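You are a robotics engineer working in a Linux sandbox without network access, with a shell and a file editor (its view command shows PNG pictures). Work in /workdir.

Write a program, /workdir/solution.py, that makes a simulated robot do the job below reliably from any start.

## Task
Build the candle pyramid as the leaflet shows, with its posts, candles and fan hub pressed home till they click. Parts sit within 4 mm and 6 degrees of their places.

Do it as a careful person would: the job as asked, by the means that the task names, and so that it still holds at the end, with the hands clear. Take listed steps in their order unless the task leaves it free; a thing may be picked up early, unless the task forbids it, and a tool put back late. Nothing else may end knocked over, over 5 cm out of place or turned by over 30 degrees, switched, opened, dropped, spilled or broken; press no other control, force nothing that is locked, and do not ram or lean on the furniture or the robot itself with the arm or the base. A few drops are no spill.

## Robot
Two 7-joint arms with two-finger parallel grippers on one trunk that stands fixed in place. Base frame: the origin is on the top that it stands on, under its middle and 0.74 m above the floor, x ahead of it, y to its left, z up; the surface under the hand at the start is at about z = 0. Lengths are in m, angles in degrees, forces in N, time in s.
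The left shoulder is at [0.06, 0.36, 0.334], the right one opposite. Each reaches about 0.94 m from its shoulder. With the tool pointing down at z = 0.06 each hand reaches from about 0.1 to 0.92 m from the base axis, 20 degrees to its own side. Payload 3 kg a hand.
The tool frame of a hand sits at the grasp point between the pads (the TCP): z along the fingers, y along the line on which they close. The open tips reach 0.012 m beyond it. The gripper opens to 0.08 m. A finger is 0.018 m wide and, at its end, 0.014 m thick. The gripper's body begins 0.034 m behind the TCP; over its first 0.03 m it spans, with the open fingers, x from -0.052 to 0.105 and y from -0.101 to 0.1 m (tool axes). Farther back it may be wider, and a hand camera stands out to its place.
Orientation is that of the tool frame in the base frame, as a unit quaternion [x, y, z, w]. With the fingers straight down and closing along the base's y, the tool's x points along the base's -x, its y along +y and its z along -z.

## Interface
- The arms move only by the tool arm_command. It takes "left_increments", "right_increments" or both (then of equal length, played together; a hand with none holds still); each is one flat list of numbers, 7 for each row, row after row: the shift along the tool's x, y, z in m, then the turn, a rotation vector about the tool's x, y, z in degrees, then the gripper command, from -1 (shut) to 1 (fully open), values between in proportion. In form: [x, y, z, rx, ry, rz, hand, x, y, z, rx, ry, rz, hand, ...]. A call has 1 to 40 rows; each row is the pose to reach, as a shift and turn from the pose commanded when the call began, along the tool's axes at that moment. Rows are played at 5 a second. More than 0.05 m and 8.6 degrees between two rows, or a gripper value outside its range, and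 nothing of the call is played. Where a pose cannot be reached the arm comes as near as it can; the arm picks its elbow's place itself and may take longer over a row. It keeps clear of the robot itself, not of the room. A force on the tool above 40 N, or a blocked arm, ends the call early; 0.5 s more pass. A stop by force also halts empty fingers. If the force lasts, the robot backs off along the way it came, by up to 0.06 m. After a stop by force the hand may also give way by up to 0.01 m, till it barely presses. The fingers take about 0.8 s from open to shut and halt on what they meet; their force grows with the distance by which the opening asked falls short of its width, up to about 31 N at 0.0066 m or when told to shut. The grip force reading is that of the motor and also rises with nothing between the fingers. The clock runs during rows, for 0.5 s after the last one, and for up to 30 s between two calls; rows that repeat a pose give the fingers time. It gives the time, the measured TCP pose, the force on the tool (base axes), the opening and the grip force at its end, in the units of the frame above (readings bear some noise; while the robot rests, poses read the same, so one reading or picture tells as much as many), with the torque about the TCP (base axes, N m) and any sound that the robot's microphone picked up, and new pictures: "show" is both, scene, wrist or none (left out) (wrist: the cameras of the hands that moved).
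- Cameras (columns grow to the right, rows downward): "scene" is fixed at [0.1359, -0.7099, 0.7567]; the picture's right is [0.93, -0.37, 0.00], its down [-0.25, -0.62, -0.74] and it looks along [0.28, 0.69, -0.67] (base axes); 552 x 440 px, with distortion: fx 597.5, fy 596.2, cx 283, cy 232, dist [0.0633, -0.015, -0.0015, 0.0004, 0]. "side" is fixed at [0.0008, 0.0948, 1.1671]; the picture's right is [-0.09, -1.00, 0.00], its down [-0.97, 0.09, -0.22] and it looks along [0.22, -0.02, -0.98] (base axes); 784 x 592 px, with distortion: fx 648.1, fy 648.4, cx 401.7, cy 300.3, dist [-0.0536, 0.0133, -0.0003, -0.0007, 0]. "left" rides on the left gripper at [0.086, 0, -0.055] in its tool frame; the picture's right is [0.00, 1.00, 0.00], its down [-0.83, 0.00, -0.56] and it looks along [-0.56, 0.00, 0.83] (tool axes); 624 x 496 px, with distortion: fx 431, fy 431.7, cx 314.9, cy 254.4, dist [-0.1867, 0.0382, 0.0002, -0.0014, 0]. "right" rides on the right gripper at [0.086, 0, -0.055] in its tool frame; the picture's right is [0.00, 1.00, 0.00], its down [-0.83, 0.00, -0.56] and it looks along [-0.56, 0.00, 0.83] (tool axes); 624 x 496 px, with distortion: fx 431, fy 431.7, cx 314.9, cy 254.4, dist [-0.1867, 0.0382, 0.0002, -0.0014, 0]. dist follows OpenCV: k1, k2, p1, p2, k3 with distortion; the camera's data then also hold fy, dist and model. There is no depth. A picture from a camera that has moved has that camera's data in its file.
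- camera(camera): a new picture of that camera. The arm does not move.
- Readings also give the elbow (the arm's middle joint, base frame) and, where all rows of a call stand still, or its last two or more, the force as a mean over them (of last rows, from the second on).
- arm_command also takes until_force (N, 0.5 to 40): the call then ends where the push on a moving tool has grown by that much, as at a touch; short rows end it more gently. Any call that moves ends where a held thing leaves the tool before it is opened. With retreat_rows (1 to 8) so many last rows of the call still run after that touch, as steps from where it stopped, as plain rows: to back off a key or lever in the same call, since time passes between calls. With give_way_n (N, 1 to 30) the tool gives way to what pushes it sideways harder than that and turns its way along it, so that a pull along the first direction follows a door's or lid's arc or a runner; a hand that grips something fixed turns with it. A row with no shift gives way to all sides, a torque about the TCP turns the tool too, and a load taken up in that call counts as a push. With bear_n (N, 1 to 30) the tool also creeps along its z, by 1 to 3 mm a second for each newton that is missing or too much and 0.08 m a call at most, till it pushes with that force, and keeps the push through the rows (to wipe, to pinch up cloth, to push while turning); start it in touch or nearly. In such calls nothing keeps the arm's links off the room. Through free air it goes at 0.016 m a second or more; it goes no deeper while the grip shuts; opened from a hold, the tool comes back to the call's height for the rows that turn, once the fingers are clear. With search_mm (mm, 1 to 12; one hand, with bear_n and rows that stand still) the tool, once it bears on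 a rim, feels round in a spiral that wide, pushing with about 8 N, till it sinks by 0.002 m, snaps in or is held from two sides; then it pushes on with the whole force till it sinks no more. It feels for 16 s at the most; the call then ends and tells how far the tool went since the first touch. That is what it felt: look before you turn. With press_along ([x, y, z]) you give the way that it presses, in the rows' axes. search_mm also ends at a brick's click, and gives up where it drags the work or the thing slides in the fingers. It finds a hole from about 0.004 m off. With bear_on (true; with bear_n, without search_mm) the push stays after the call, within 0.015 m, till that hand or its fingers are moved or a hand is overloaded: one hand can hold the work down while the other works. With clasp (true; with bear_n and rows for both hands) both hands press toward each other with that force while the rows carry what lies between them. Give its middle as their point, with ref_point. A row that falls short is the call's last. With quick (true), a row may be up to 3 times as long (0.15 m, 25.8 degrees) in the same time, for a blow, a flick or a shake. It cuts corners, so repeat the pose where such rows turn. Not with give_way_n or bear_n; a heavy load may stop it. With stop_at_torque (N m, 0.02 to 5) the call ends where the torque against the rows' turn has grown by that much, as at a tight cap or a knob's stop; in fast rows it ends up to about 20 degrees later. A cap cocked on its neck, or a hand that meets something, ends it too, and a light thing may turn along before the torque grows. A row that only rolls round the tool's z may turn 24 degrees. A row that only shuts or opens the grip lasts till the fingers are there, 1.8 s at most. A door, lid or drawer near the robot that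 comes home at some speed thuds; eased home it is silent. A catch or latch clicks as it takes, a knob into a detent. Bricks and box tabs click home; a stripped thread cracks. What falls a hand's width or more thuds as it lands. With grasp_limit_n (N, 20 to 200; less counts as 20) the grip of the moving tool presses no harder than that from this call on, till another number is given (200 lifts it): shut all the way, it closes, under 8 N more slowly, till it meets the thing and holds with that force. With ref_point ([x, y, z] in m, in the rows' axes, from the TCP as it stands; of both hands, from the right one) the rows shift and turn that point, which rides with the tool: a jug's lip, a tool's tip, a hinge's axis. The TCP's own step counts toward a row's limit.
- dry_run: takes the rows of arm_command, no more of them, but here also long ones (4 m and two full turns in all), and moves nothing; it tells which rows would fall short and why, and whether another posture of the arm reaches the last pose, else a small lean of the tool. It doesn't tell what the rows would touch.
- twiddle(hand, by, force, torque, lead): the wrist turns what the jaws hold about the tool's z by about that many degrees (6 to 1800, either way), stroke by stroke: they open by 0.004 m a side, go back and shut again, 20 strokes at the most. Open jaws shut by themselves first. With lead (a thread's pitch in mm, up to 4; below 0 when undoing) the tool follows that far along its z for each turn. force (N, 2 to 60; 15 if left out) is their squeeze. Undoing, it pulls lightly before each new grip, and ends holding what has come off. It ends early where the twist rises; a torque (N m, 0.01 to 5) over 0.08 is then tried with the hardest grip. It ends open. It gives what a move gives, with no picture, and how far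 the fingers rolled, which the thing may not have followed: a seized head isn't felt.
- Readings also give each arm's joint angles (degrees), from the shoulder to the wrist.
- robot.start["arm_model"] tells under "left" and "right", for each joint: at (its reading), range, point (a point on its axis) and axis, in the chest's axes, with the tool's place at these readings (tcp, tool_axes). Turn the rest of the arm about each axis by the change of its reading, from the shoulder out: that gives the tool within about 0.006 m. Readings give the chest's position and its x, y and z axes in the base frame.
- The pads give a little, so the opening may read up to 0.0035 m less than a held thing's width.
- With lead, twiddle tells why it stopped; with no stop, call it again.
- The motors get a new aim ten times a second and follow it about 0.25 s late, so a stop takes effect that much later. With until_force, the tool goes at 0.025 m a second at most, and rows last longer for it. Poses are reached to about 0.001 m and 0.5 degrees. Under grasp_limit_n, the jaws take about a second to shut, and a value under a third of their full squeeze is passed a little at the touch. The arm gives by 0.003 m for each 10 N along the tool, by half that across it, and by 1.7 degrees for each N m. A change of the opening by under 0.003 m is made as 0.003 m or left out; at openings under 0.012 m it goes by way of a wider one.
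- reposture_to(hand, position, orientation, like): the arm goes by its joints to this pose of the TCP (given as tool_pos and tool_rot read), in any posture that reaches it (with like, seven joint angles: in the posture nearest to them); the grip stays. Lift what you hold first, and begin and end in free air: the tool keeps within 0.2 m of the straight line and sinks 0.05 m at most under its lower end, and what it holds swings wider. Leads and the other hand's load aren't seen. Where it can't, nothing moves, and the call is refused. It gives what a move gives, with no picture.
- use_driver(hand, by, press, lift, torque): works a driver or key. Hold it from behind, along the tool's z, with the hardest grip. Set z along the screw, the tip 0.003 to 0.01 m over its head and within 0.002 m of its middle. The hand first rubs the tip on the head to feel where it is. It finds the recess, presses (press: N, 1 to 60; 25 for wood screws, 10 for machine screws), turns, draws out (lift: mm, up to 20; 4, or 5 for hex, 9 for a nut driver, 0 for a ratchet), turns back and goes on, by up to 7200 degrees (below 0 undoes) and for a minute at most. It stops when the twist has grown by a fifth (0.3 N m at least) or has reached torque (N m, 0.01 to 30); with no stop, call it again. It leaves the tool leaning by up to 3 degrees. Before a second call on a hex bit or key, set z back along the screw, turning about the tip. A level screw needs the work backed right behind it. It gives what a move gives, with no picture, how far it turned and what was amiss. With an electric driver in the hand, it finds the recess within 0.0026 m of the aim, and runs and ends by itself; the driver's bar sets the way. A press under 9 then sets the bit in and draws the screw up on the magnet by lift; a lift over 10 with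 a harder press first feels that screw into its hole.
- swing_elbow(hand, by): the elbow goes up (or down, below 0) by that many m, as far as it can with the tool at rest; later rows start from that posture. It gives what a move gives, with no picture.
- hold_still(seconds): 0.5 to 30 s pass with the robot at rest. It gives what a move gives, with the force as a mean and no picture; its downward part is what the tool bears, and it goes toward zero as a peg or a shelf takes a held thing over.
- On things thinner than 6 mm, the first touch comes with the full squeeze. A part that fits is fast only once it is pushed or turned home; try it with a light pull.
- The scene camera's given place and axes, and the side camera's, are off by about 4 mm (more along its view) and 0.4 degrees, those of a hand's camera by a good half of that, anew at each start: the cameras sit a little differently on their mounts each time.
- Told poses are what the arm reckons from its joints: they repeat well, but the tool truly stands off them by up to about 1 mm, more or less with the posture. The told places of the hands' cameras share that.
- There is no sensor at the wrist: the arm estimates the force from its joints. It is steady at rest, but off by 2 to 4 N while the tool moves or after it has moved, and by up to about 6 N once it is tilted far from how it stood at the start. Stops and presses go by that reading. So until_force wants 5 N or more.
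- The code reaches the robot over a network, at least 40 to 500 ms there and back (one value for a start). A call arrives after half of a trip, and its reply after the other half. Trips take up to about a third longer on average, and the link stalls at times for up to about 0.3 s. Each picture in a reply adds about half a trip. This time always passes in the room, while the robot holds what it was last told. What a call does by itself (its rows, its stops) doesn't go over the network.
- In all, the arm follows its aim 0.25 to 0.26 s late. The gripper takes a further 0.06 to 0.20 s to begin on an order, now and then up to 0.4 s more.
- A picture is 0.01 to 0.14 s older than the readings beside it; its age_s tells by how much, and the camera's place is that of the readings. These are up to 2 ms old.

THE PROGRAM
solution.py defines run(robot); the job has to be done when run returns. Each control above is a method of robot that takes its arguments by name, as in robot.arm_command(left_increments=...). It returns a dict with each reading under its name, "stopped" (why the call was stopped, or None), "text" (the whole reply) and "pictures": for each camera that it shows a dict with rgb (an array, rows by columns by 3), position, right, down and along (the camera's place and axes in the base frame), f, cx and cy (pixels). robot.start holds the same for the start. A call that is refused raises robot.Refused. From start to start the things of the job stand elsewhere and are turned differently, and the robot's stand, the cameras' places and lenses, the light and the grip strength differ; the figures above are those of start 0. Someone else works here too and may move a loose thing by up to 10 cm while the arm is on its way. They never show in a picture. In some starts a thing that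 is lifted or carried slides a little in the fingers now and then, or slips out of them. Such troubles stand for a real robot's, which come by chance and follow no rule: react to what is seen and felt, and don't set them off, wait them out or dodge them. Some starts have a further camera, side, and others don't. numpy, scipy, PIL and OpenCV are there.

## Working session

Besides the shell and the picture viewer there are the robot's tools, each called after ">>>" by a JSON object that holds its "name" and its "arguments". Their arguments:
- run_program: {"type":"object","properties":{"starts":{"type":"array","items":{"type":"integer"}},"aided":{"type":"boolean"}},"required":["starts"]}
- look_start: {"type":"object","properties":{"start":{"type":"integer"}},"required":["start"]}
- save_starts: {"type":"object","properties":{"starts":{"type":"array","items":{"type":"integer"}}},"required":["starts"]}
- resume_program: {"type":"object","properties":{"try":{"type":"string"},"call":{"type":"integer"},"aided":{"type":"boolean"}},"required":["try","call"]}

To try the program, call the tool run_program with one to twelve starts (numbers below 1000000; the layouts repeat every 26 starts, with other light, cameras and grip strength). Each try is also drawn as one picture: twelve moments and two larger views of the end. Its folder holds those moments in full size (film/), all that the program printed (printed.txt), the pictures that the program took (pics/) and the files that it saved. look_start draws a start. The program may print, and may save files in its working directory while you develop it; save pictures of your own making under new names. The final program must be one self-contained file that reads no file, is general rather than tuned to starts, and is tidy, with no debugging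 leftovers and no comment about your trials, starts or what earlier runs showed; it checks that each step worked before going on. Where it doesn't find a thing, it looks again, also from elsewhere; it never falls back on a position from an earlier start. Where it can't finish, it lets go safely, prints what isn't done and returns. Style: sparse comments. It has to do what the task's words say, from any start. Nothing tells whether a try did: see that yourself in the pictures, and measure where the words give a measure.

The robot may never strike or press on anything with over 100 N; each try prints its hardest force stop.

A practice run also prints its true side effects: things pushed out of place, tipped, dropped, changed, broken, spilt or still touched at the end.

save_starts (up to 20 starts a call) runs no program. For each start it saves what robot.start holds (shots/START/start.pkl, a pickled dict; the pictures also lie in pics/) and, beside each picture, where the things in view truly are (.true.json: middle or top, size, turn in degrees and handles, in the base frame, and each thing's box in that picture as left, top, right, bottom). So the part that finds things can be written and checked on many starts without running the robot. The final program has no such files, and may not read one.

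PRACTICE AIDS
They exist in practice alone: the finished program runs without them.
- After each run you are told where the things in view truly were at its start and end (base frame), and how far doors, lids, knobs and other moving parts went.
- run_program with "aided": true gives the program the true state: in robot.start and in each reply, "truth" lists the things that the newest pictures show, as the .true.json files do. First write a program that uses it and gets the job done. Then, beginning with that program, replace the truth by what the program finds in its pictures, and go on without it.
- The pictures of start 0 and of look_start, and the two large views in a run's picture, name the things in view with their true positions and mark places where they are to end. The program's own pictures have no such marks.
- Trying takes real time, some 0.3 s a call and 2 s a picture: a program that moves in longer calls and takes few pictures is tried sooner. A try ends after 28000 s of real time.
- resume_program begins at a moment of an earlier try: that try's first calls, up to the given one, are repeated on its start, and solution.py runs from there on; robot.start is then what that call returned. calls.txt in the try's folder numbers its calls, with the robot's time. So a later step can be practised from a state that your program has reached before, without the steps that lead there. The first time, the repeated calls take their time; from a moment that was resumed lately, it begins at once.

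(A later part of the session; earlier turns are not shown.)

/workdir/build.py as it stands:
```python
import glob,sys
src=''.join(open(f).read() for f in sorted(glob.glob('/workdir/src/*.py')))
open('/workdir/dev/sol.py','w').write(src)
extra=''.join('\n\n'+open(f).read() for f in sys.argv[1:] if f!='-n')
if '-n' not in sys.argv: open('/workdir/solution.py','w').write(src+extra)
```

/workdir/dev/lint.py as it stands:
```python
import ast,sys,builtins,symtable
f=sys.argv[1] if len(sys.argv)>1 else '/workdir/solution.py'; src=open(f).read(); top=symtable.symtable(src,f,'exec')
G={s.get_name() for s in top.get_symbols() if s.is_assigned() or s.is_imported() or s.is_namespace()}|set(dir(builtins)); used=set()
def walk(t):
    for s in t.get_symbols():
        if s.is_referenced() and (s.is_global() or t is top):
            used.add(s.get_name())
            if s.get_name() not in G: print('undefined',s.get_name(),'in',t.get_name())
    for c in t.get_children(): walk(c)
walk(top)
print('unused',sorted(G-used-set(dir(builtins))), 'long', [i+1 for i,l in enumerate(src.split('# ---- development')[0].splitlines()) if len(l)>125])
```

```bash
cd /workdir && cat src/h_survey.py src/f_room.py src/b_shapes.py
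```

```text
# ---------------------------------------------------------------- finding the parts

WANTED = {"base": 1, "leaflet": 1, "rack": 1, "holder": 1, "turntable": 1, "bridge": 1, "hub": 1,
          "post": 3, "candle": 3, "vane": 6}
KIT_SPREAD = 0.66
SURVEYS = [[(0.58, 0.45), (0.3, 0.42), (0.27, 0.08), (0.62, 0.12)],
           [(0.45, 0.25), (0.45, 0.62), (0.2, 0.78), (0.6, 0.85), (0.78, 0.3), (0.45, 0.0)]]


def showing(shots, point, count=4):
    """The shots that have the best view of a point."""
    def merit(shot):
        pixel = shot.project(point)
        return -norm(pixel - shot.size * (0.5, 0.42)) - 1000 * shaded(shot.balls, shot.eye, point[None])[0]
    return sorted((shot for shot in shots if shot.frames(shot.project(point), -40)), key=merit)[-count:]


def leanings(pose):
    """Poses of a part that stands loosely in a hole: upright, and leaning every way."""
    leans = [(0, 0)] + [(way, tilt) for tilt in (7, 15) for way in range(0, 360, 450 // tilt)]
    return [pose @ shift(z=0.006) @ turn("ZYZ", (way, tilt, -way)) @ shift(z=-0.006) for way, tilt in leans]


def stored_poses(room, kind):
    """The poses in which the rack or the holder keeps things of a kind, each with that seat."""
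    store, slots = STORES[kind] if kind in ("post", "candle", "vane") else (None, [])
    return [(seat.pose @ slot @ turn("y", 2 * (kind == "vane")), seat) for seat in room.all(store) for slot in slots]


def plausible(room, kind, pose):
    """Whether a thing in this pose would be near enough to the base to belong to the kit, and clear of the others."""
    points, base = apply(pose, SHAPES[kind].skin[::7]), room.the("base")
    if base and norm(points.mean(0) - base.middle) > KIT_SPREAD:
        return False
    others = cKDTree(np.vstack([thing.skin for thing in room.things]))
    return np.isfinite(others.query(points, distance_upper_bound=0.004)[0]).mean() < 0.3


def candle_share(rack, shots):
    """How much red shows where the rack holds its candles; its outline alone is the same both ways round."""
    candles = apply(rack, [slot[:3, 3] + UP * z for slot in STORES["candle"][1] for z in (0.025, 0.04, 0.055)])
    return np.mean([value_at(shot.paints, shot.project(candles), PAINTS.index("red")) for shot in shots])


def sightings(room, kind, shots, chart):
    """Poses and seats of things of a kind that the pictures show and the room doesn't know, the surest first."""
    shape, blockers, found = SHAPES[kind], room.blockers(None), []
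    spread = {"leaflet": leeway(20, 2, 0.3, 5), "vane": leeway(5, 5, 6, 5), "turntable": leeway(4, 2, 2, 8)}.get(
        kind, leeway(4, 0.5, 0.2, 4))
    for pose, seat in stored_poses(room, kind):
        views = showing(shots, apply(pose, shape.middle))
        for k, start in enumerate(leanings(pose) if kind != "vane" and plausible(room, kind, pose) else [pose]):
            result = fit(shape, start, views, leeway(1.2, 0.4, 3 if k else 0.5, 0.7), pose, (12, 6)[k == 0:], blockers)
            if result.quality > (0.12 + 0.15 * (k > 0) if kind == "post" else 0.36):
                found.append((result.quality + 0.25, result.pose if k else pose, seat))
            if result.quality > (0.27 if kind == "post" else 0.5):
                break
    guesses = chart.guesses(kind, RESTS[kind], 0.25) if len(found) < WANTED[kind] or room.floor == 0 else []
    for score, pose in guesses[:(9 if kind == "leaflet" else 2) + 2 * WANTED[kind]]:
        views = shots if kind == "leaflet" else showing(shots, apply(pose, shape.middle))
        result = fit(shape, pose, views, spread, reaches=(60, 20, 8) if kind == "leaflet" else (14, 6), blockers=blockers)
        if result.quality > {"leaflet": 0.28, "candle": 0.45}.get(kind, 0.36):
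            for option in [result.pose] + [result.pose @ shift(0, 0.05) @ turn("z", 180)] * (kind == "rack"):
                score = candle_share(option, views) if kind == "rack" else score
                found.append((result.quality + 0.3 * score, option, None))
    found.sort(key=lambda entry: -entry[0])
    return ((pose, seat) for _, pose, seat in found if plausible(room, kind, pose))


def search_all(room, shots):
    for kinds in (["base"], ["leaflet"], ["turntable", "bridge", "hub"], ["rack", "holder"], ["candle", "post", "vane"]):
        kinds = [kind for kind in kinds if len(room.all(kind)) < WANTED[kind]]
        if kinds and shots:
            chart = Chart(shots, room.blockers(None), (10 if kinds == ["leaflet"] else 4) * MM)
            for kind in kinds:
                count = WANTED[kind] - len(room.all(kind))
                for pose, seat in itertools.islice(sightings(room, kind, shots, chart), count):
                    room.things.append(Thing(kind, pose, seat))


def missing(room):
    return [kind for kind, count in WANTED.items() if len(room.all(kind)) < count]


def calibrate_on_base(arm, base, distance, count):
    for _ in range(count):
        shot = arm.look_at(base[:3, 3], distance, slants=(15, 30), unlike=arm.base_views[-3:], rolled=True,
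                           thing=arm.room.the("base"))
        arm.base_views += [shot] if shot else []
    return calibrate(arm.lens, base, arm.base_views, arm.room.blockers(arm.room.the("base")))


def fence_off(room, shots):
    """Walls off all that is neither bare table nor close to the kit or to the arms' feet."""
    grid = np.stack(np.meshgrid(np.arange(-0.2, 1.15, 0.007), np.arange(-1.3, 1.3, 0.007), [0.0]), -1)[:, :, 0]
    bare = np.zeros(grid.shape[:2], bool)
    for shot in shots:
        table = shot.paints[..., [PAINTS.index("table"), PAINTS.index("shade")]].sum(-1) * shot.open_view([])
        bare |= ndimage.uniform_filter(sample(table, shot.project(grid)), 3) > 0.6
    footprints = cKDTree(np.vstack([thing.skin[::5, :2] for thing in room.things]))
    free = bare | np.isfinite(footprints.query(grid[..., :2], distance_upper_bound=0.12)[0])
    for arm in room.arms:
        free |= norm(grid[..., :2] - arm.chain.points[1, :2]) < 0.25
    unknown = ndimage.binary_opening(~free, np.ones((9, 9)))
    rim = grid[unknown & ~ndimage.binary_erosion(unknown, border_value=1)]
    lid = grid[::6, ::6][unknown[::6, ::6]] + UP * TALLEST
    room.fence = np.vstack([lid] + [rim[k % 3::3] + UP * z for k, z in enumerate(np.linspace(0, TALLEST, 19))])
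    room.floor, room.bare = 0.0, grid[::6, ::6][ndimage.binary_erosion(bare, iterations=2)[::6, ::6]]


def survey(room):
    """Looks over the table with both hand cameras, calibrates them on the base and finds all things."""
    shots, base = [], None
    for arm in room.arms:
        arm.rise_to(max(0.42, arm.aim[2, 3]), speed=0.24)
    for targets in SURVEYS:
        for arm in room.arms:
            arm.other.park()
            views = [shot for x, y in targets if (shot := arm.look_at((x, y * arm.side, 0), 0.5, slants=(0, 12, 24)))]
            if views and arm.lens.table is None:
                arm.lens.learn_table(views)
            shots += views
        if base is None:
            base = next((pose for _, pose in Chart(shots, [], 4 * MM).guesses("base", RESTS["base"], 0.4)), None)
            for arm in room.arms[::-1] if base is not None else []:
                arm.other.park()
                arm.base_views = showing([shot for shot in shots if shot.lens is arm.lens], base[:3, 3], 2)
                known = len(arm.base_views)
                calibrate_on_base(arm, base, 0.47, 4 - known)
                shots += arm.base_views[known:]
        if base is not None:
            search_all(room, shots)
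        if not missing(room):
            break
    base = room.the("base")
    if not base:
        raise Setback("the base is nowhere to be seen")
    fence_off(room, shots)
    for arm in room.arms:
        arm.other.park()
        base.pose = calibrate_on_base(arm, base.pose, 0.24, 4).pose
    for kind in PARTS:
        room.things += [Thing(kind, shift(z=-1) @ base.pose, lost=True) for _ in range(WANTED[kind] - len(room.all(kind)))]


# ---------------------------------------------------------------- what is where

TALLEST = 0.28  # the height that the arms keep over whatever has not been seen or made out


@dataclass(eq=False)
class Thing:
    kind: str
    pose: np.ndarray
    seat: "Thing" = None
    done: bool = False
    lost: bool = False
    tried: list = field(default_factory=list)  # tool poses in which it has been taken or put

    @property
    def shape(self):
        return SHAPES[self.kind]

    @property
    def skin(self):
        return apply(self.pose, self.shape.skin)

    @property
    def middle(self):
        return apply(self.pose, self.shape.middle)

    def rides_on(self, other):
        return self is other or self.seat is not None and self.seat.rides_on(other)

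    def missed(self, how="is not where it was"):
        self.lost = True
        return Setback(f"the {self.kind} {how}")


def box_gaps(points, opening, radii=0.0):
    """The distance from each of the hand's boxes to the nearest of some points given in the tool's frame."""
    boxes, (x, y, z) = hand_boxes(opening).T[..., None] * MM, points.T
    dx, dy, dz = (np.maximum(low - v, v - high) for low, high, v in zip(boxes[::2], boxes[1::2], (x, np.abs(y), z)))
    outside = np.sqrt(np.maximum(dx, 0) ** 2 + np.maximum(dy, 0) ** 2 + np.maximum(dz, 0) ** 2)
    return (outside + np.minimum(np.maximum(np.maximum(dx, dy), dz), 0) - radii).min(1, initial=0.025)


class Obstacles:
    """Everything that one arm has to keep clear of, as points and balls."""

    def __init__(self, arm, without=(), other_joints=None):
        room, other, self.chain = arm.room, arm.other, arm.chain
        joints = other.joints if other_joints is None else other_joints
        self.floor, self.other = room.floor, other.body(joints)
        points = [thing.skin for thing in room.things if thing not in (*without, arm.load)]
        points = np.vstack([*points, room.fence, apply(other.chain.tool(joints), other.fingers.skin)])
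        self.tree = cKDTree(points)
        self.near = lru_cache(None)(lambda x, y: points[norm(points[:, :2] - (x / 10, y / 10)) < 0.28].T.copy())
        self.balls = np.r_[self.other, arm.body(arm.joints)[self.chain.links == 0]]

    def hand_gaps(self, pose, opening):
        """The room left round the fingers and round the rest of the hand."""
        heights = hand_boxes(opening).reshape(-1, 3, 2) * MM * np.c_[[pose[2, 0], -abs(pose[2, 1]), pose[2, 2]]]
        gaps = pose[2, 3] + heights.min(2).sum(1) - self.floor
        if gaps.min() > -0.003:
            x, y, z = local = pose[:3, :3].T @ (self.near(*(pose[:2, 3] * 10).round()) - pose[:3, 3:])
            points = local[:, (np.abs(x - 0.03) < 0.11) & (np.abs(y) < 0.126) & (np.abs(z + 0.074) < 0.111)].T
            gaps = np.min([gaps, box_gaps(points, opening),
                           box_gaps(apply(inv(pose), self.balls[:, :3]), opening, self.balls[:, 3])], axis=0)
        return gaps[:2].min(), gaps[2:].min()

    def load_gap(self, shape, pose):
        points = apply(pose, shape.skin[::3])
        return min(self.tree.query(points, distance_upper_bound=0.035)[0].min(), points[:, 2].min() - self.floor)

    def link_gaps(self, joints):
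        """The room left round the arm's links, for any number of postures."""
        balls, radii, links = self.chain.balls(joints), self.chain.radii, self.chain.links
        outer, inner = balls[:, links >= 3], balls[:, None, links <= 1]
        things = np.minimum(self.tree.query(outer, distance_upper_bound=0.11)[0], outer[..., 2] - self.floor)
        robot = np.minimum((norm(outer[:, :, None] - self.other[:, :3]) - self.other[:, 3]).min(-1),
                           (norm(outer[:, :, None] - inner) - radii[links <= 1]).min(-1)) - BERTH
        return (np.where(links[links >= 3] == 7, robot, np.minimum(robot, things)) - radii[links >= 3]).min(-1)


class Room:
    def __init__(self, robot):
        self.robot, self.reply = robot, robot.start
        self.things, self.floor, self.fence, self.bare = [Thing("mast", np.eye(4))], TALLEST, *np.zeros((2, 0, 3))
        self.arms = [Arm(self, hand) for hand in HANDS]

    def all(self, *kinds):
        return [thing for thing in self.things if thing.kind in kinds]

    def the(self, kind):
        return next(iter(self.all(kind)), None)

    def move(self, thing, pose):
        """Notes a new pose of a thing and of all that is plugged into it."""
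        for child in self.things:
            if child.seat is thing:
                self.move(child, pose @ inv(thing.pose) @ child.pose)
        thing.pose = pose

    def family(self, thing):
        """A thing and all that is plugged into it, except for what spins freely."""
        children = [child for child in self.things if thing and child.seat is thing and child.kind != "turntable"]
        return [thing] + [member for child in children for member in self.family(child)]

    def blockers(self, thing):
        family = self.family(thing)
        return [(other.shape, other.pose) for other in self.things if other not in family]

    def compound(self, thing):
        """The shape of a thing's family, in the thing's frame."""
        family, shape = self.family(thing), Shape()
        if len(family) == 1:
            return thing.shape
        for member in family:
            shape.join(member.shape, inv(thing.pose) @ member.pose)
        return shape


# log(red / green) and log(green / blue) of each material less those of the table, and their spreads
COLOURS = {"pine": (0.135, 0.21, 0.04, 0.07), "walnut": (0.265, 0.1, 0.055, 0.065), "red": (0.64, -0.08, 0.2, 0.09),
           "green": (-0.42, 0.1, 0.16, 0.14), "white": (-0.025, -0.1, 0.018, 0.035), "brass": (0.1, 0.56, 0.08, 0.13),
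           "table": (0, 0, 0.015, 0.022), "shade": (0.04, 0.075, 0.018, 0.03), "floor": (0.025, -0.055, 0.013, 0.025)}
PAINTS = (*COLOURS, "dark", "any")
POST_HOLES = circle(60, 3, phase=90)
CANDLE_HOLES = circle(82, 3, phase=30)
HUB_HEIGHT = 0.1895
HUB_SLOTS = [turn("z", 60 * k) @ shift(23 * MM, 0, 18 * MM) for k in range(6)]
HOLDER_SLOTS = [turn("z", side) @ shift(18 * MM, y * MM, 24 * MM) for side in (90, -90) for y in (-70, 0, 70)]
STORES = {"post": ("rack", [shift(x, 0, 0.01) for x in (-0.05, 0, 0.05)]), "vane": ("holder", HOLDER_SLOTS),
          "candle": ("rack", [shift(x, -0.05, 0.01) for x in (-0.05, 0, 0.05)]),
          "turntable": ("rack", [shift(0, 0.08, 0.004)])}


def base_shape():
    shape = Shape(2.5, 6).lathe([(100.6, 0), (101.7, 3.5), (101.7, 18.3), (100.9, 20.7), (99.5, 22)], "walnut", 80)
    for x, y in POST_HOLES:
        shape.mark(circle(5, 24, x, y), 22, "dark")
    for x, y in CANDLE_HOLES:
        shape.mark(circle(8.3, 32, x, y), 22.4, "dark").mark(circle(16.1, 48, x, y), 22.4, "brass")
    return shape.mark(circle(4.3, 16), 22.3, "dark").mark(circle(8, 24), 22.3, "any")


def turntable_shape():
    shape = Shape().lathe([(2.2, 0), (3, 1), (3, 22)], "any", 12).lathe([(44, 22), (44, 26)], "white", 64)
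    shape.lathe([(6.5, 26), (6.5, 124)], "walnut", 16).lathe([(2.9, 124), (2.9, 198.5), (2, 200)], "any", 12)
    for x, y in circle(28, 3):
        shape.lathe([(11.5, 32), (1.5, 86)], "green", 12, x, y)
    return shape


def post_shape():
    return Shape().lathe([(2.8, 0), (4, 1.2), (4, 12), (7.9, 12), (7.9, 24.5), (5.4, 28), (7.8, 34), (6.5, 42.5),
                          (6.5, 107.5), (7.8, 115), (5.4, 120), (7.9, 125), (7.9, 137), (3, 137), (3, 147.3),
                          (1.8, 148.8)], "pine", 16)


def candle_shape():
    return Shape().lathe([(5.8, 0), (7, 1.5), (7, 68.5), (2, 78)], "red", 16).lathe([(0.8, 78), (0.8, 82.5)], "any", 6)


def bridge_shape():
    shape = Shape().prism(circle(17, 12), 8, 22, "walnut").mark(circle(3.8, 20), 20.3, "dark")
    arm = np.array([(0, -12), (65.5, -9.7), (70.5, -6), (70.5, 6), (65.5, 9.7), (0, 12)])
    for x, y in POST_HOLES:
        shape.prism(arm, 0, 8, "walnut", turn("z", bearing((x, y)))).mark(circle(3.5, 16, x, y), 6.8, "any")
    return shape


def hub_shape():
    shape = Shape().prism(circle(35.8, 6, phase=30), 0, 18, "red")
    for k in range(6):
        shape.mark(apply(turn("z", 60 * k), level(oblong(19.9, 26.1, -3.1, 3.1), 0))[:, :2], 17.1, "dark")
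    return shape.lathe([(7, 18), (7, 37.7), (3.2, 42), (4.9, 47), (1.1, 54)], "any", 16)


def vane_shape():
    shape = Shape(1.0, 2).prism(oblong(-5, 9.9, -6, 6), 0, 15, "pine")
    shape.prism(oblong(-2.9, 2.9, -2.9, 2.9), -11.5, 0, "pine")
    angles = np.radians(np.linspace(0, 103, 7))
    half = np.r_[np.c_[80 + 12 * np.cos(angles), 11.5 + 12 * np.sin(angles)], [(9.9, 5.4)]]
    shape.spacing = 2 * MM
    return shape.prism(np.r_[half[::-1] * (1, -1), half], -1.3, 1.3, "pine", shift(z=8) @ turn("x", 30))


def rack_shape():
    return Shape(4, 6).prism(oblong(-74, 74, -74, 124), 0, 22, "pine").mark(circle(3.6, 16, 0, 80), 22, "dark")


def holder_shape():
    shape = Shape(3, 4).prism(oblong(-95, 95, -28, 28), 0, 24, "pine")
    for slot in HOLDER_SLOTS:
        shape.mark(oblong(-2.9, 2.9, -2.9, 2.9) + slot[:2, 3] / MM, 24, "dark")
    return shape


def leaflet_shape():
    return Shape(8, 10).loft([level(oblong(-212, 212, y, y + 2), z) for y, z in ((0, 3), (150, 260))], "white")


def mast_shape():
    shape = Shape(50, 8).lathe([(50, 0), (50, 80)], "any").prism(oblong(-110, 75, -24, 24), 80, 110, "any")
    return shape.loft([level(circle(23, 12, x), z) for x, z in ((0, 110), (-165, 900))], "any")


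SHAPES = {"base": base_shape(), "turntable": turntable_shape(), "post": post_shape(), "candle": candle_shape(),
          "bridge": bridge_shape(), "hub": hub_shape(), "vane": vane_shape(), "rack": rack_shape(),
          "holder": holder_shape(), "leaflet": leaflet_shape(), "mast": mast_shape()}
# the hand as the robot keeps it clear of itself, in balls (x, y, z, radius), and the room that it leaves round them
PALM = np.array([(0, y, -0.08, 0.055) for y in (-0.07, 0, 0.07)] + [(0.085, 0, -0.066, 0.035)])
BERTH = 0.02


def hand_boxes(opening):
    """The hand's half on the tool's +y side as boxes (x0, x1, y0, y1, z0, z1) in millimetres, the finger first."""
    gap = opening / 2 / MM
    return np.array([(-8.8, 8.8, gap, gap + 14.5, -23, 11.5), (-10.5, 10.5, gap + 4, gap + 30, -34, -23),
                     (-21, 21, -101, 101, -110, -34), (-52, -20, -17, 17, -82, -43), (73, 113, -22, 22, -85, -46),
                     (20, 90, -12, 12, -102, -64), (-47, 47, -88, 88, -160, -108)])


@lru_cache(maxsize=None)
def fingers_shape(millimetres):
    shape = Shape(50, 4)
    for (x0, x1, y0, y1, z0, z1), side in itertools.product(hand_boxes(millimetres * MM)[:2], (0, 180)):
        shape.loft([apply(turn("z", side), level(oblong(x0 - k, x1 + k, y0, y1 + 8 * k), z))
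                    for z, k in ((z0, 2), (z1, 0))], "any")
    return shape
```

```bash
cd /workdir && cat dev/hooks.py dev/drop.py dev/lg.sh
```

```text
# ---- development hooks
import pickle, time, sys, traceback
np.set_printoptions(precision=1, suppress=True, linewidth=200)
_LOG = open('log.txt', 'w'); _ROOM = [None]; _N = [0]; _FITS = []
def tw(p): t = to_twist(p); return np.r_[t[:3] * 1000, np.degrees(t[3:])]
def ps(p): return f"{p[:3,3]*1000} {Rotation.from_matrix(p[:3,:3]).as_euler('ZYX',degrees=True)}"
def log(*a):
    print('%6.1f c%d' % (_ROOM[0].reply['t'] if _ROOM[0] else 0, _CALLS[0]), *a, file=_LOG, flush=True)
_CALLS = [0]; _SEEN = set()
class _Spy:
    def __init__(s, r): s._r = r; s.start = r.start; s.Refused = r.Refused
    def __getattr__(s, n):
        f = getattr(s._r, n)
        def g(**k):
            try: out = f(**k)
            except s.Refused as e:
                _CALLS[0] += 1; log('REFUSED', n, str(e)[:150], np.array(k.get('like', []))); raise
            _CALLS[0] += 1
            if out.get('stopped') or out.get('heard'):
                h = k.get('hand') or ('left' if 'left_increments' in k else 'right')
                log('   !', n, str(out.get('stopped'))[:70], 'heard', out.get('heard'), 'F', out.get(h + '_force'), 'z', out.get(h + '_tool_pos', [0] * 3)[2])
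            for w in ('leant', 'hardest'):
                if w in out.get('text', '') and out['text'][out['text'].index(w):][:90] not in _SEEN: _SEEN.add(out['text'][out['text'].index(w):][:90]); log('   TEXT', out['text'][max(0, out['text'].index(w) - 40):][:160].replace('\n', ' '))
            s.last = out
            return out
        return g
_room_init = Room.__init__
def _ri(self, robot):
    _room_init(self, _Spy(robot)); _ROOM[0] = self
Room.__init__ = _ri
def _pic(shot):
    return dict(hand=shot.hand, rgb=shot.rgb, position=shot.told[:3, 3], right=shot.told[:3, 0], down=shot.told[:3, 1], along=shot.told[:3, 2], f=shot.focal[0], fy=shot.focal[1], cx=shot.centre[0], cy=shot.centre[1], dist=shot.dist, balls=shot.balls, width=shot.width, offset=shot.lens.offset, table=shot.lens.table, truth=shot.truth, joints=shot.joints)
_snap = Arm.snap
def _sn(self):
    shot = _snap(self); shot.n = _N[0]; _N[0] += 1; shot.hand = self.hand; shot.joints = self.joints; shot.width = float(self.reading('gripper_width')); shot.truth = self.room.robot.last.get('truth')
    d = _pic(shot); d['rgb'] = cv2.imencode('.png', shot.rgb, [cv2.IMWRITE_PNG_COMPRESSION, 1])[1]
    pickle.dump(d, open('s%03d.pkl' % shot.n, 'wb'))
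    log('snap', shot.n, self.hand[0], 'res', tw(inv(self.aim) @ shot.tool), 'q', np.degrees(self.joints).round().astype(int))
    return shot
Arm.snap = _sn
_fit = fit; _PEND = []
def _name(sh): return next((k for k, v in SHAPES.items() if v is sh), None) or getattr(sh, 'parts', None)
def fit(shape, pose, shots, spread, frame=None, reaches=(24, 8), blockers=()):
    r = _fit(shape, pose, shots, spread, frame, reaches, blockers)
    _PEND.append((shape, pose, shots, spread, frame, reaches, blockers, r)); del _PEND[:-80]
    return r
_NAMES = {'pyramid base': 'base', 'tree turntable': 'turntable', 'three-armed bridge': 'bridge', 'fan hub': 'hub', 'turned post': 'post', 'candle': 'candle', 'fan vane': 'vane'}
def _record(who, thing, before, extra=''):
    if not _PEND: return
    shape, pose, shots, spread, frame, reaches, blockers, r = next((p for p in _PEND if p[-1].pose is thing.pose), None) or max(_PEND, key=lambda p: p[-1].quality)
    _FITS.append(dict(shape=_name(shape), pose=pose, shots=[s.n for s in shots], spread=spread, frame=frame, reaches=reaches, blockers=[(_name(a), b) for a, b in blockers], out=r.pose, q=r.quality, who=who, kind=thing.kind, before=before, all=[(p[-1].quality, p[-1].pose) for p in _PEND]))
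    pickle.dump(_FITS, open('fits.pkl', 'wb'))
    log('  f%d' % (len(_FITS) - 1), who, thing.kind, [s.n for s in shots], 'q%.2f' % r.quality, '' if r.pose is thing.pose else 'REJECTED', 'd', tw(inv(before) @ r.pose), '->', extra or ps(r.pose))
_refit = refit
def refit(room, thing, *a, **k):
    _PEND.clear(); before = thing.pose; r = _refit(room, thing, *a, **k); _record(sys._getframe(1).f_code.co_name, thing, before); return r
_check_hold = check_hold
def check_hold(arm, shot):
    _PEND.clear(); thing = arm.load; before = thing.pose; r = _check_hold(arm, shot)
    pad = apply(arm.hold, np.array(PARTS[thing.kind].pad.point) * MM) * 1000; z = -arm.hold[:3, 2]
    _record('hold', thing, before, 'pad %s pitch %.1f roll %.1f w %.1f' % (pad, np.degrees(np.arctan2(z[0], z[2])), np.degrees(np.arcsin(z[1])), shot.width * 1000)); return r
def _trace(name, tell):
    f = globals()[name]
    def g(*a, **k):
        log(name, tell(*a, **k)); return f(*a, **k)
    globals()[name] = g
_trace('take', lambda thing, c: 'TAKE %s %s cost %.1f grasp %s open %.0f to %s' % (thing.kind, c.arm.hand, c.cost, ps(c.grasp.offered), c.grasp.opening * 1000, c.place and c.place.seat and c.place.seat.kind))
_trace('put', lambda arm, c: 'PUT %s cost %.1f %s' % (arm.load.kind, c.cost, ps(c.place.pose)))
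_ho = offset_from; _LAST = [None]
def offset_from(arm, place):
    if _LAST[0] != _CALLS[0]: log('     off', tw(inv(place.pose) @ arm.measured @ arm.hold), 'F', arm.reading('force'), 'w %.1f' % (arm.reading('gripper_width') * 1000))
    _LAST[0] = _CALLS[0]; return _ho(arm, place)
def _si(self, *a):
    Exception.__init__(self, *a); log('SETBACK', *a)
Setback.__init__ = _si
_run = run
def run(robot):
    t = time.process_time()
    try: _run(robot)
    finally: log('END cpu %.0f' % (time.process_time() - t), [t.kind[0] for t in _ROOM[0].things if t.done])
_join = Shape.join
def _jo(self, other, pose):
    self.parts = getattr(self, 'parts', []) + [(next(k for k, v in SHAPES.items() if v is other), pose)]
    return _join(self, other, pose)
Shape.join = _jo
_cal = calibrate
def calibrate(lens, *a):
    r = _cal(lens, *a); log('calibrate q%.2f' % r.quality, np.round(np.array(r.per_shot) * 100), ps(r.pose), 'lens', np.round(tw(lens.offset), 2).tolist()); return r
_survey = survey
def survey(room):
    _survey(room)
    log('survey missing', missing(room), [t.kind for t in room.things if t.lost])
    pickle.dump((room.fence, room.bare), open('fence.pkl', 'wb'))
    pickle.dump([(t.kind, t.pose, t.seat and t.seat.kind) for t in room.things], open('room.pkl', 'wb'))
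_adv = advance
def advance(room, kind):
    st = dict(things=[(t.kind, t.pose, room.things.index(t.seat) if t.seat else None, t.done, t.lost, list(t.tried)) for t in room.things],
              arms=[(a.lens.offset, a.lens.table, a.aim, a.opening, room.things.index(a.load) if a.load else None, a.hold) for a in room.arms], reply={k: v for k, v in room.reply.items() if k != 'pictures'})
    _STATES[_CALLS[0]] = st; pickle.dump(_STATES, open('states.pkl', 'wb'))
    return _adv(room, kind)
_STATES = {}
_trace('find_again', lambda room, t: 'FIND %s %s' % (t.kind, ps(t.pose)))
# ---- induced drops
_rng = np.random.default_rng(0); _PLAN = {}
def _drop(arm, phase):
    thing = arm.load
    if thing and _PLAN.get(thing.kind) == phase:
        del _PLAN[thing.kind]; log('DROP', thing.kind, phase, ps(thing.pose))
        arm.room.robot.arm_command(**{arm.hand + '_increments': floats([[.002 * k, .003 * k, 0, 0, 0, 0, 0.6] for k in range(1, 5)] + [[0, 0, 0, 0, 0, 0, .6]] * 3)})
        arm.grip(0); arm.grip(0)
_take2 = take
def take(thing, choice):
    _take2(thing, choice); _drop(choice.arm, 'lift')
_sight2 = sight
def sight(arm, place):
    _drop(arm, 'hover'); _sight2(arm, place)
_swing2 = Arm.swing
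def _sw(self, pose, joints, splits=3):
    if self.load and _PLAN.get(self.load.kind) == 'way' and apart(pose, self.aim)[0] > 0.12:
        q = (self.joints + joints) / 2; _swing2(self, self.chain.tool(q), q, 2) if splits == 3 else None
        if splits == 3: _drop(self, 'way')
    return _swing2(self, pose, joints, splits)
Arm.swing = _sw
_build2 = build
def build(room):
    rng = np.random.default_rng(int(abs(room.the('base').pose[0, 3]) * 1e6))
    _PLAN.update({k: rng.choice(['lift', 'way', 'way', 'hover'] if k in ('post', 'candle') else ['way', 'way', 'hover']) for k in PARTS}); log('DROPS', _PLAN)
    _build2(room)
_find2 = find_again
def find_again(room, thing):
    global SURVEYS
    SURVEYS = SURVEYS[:1]
    try: _find2(room, thing)
    except Setback as e:
        if 'nowhere' in str(e): globals()['PATIENCE'] = 0
        raise
PATIENCE = 16
#!/bin/bash
# lg.sh RUN [from_t] [to_t]
d=$(ls -d /workdir/runs/*_start$1 /workdir/runs/$1 2>/dev/null | tail -1)
awk -v a=${2:-0} -v b=${3:-99999} '$1>=a && $1<=b' $d/log.txt | sed -E 's/ +/ /g; s/\[ /[/g; s/ \]/]/g; s/arm_command stopped in //; s/\((left|right) hand\): the force on the tool changed by as.* heard/FORCE/; s/-?0\.( |\])/0\1/g' | cut -c1-170
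```

```bash
cd /workdir
rm -rf dev/src_025; cp -r src dev/src_025; python build.py dev/hooks.py && python dev/lint.py
```

```text
unused ['_NAMES', 'traceback'] long []
```

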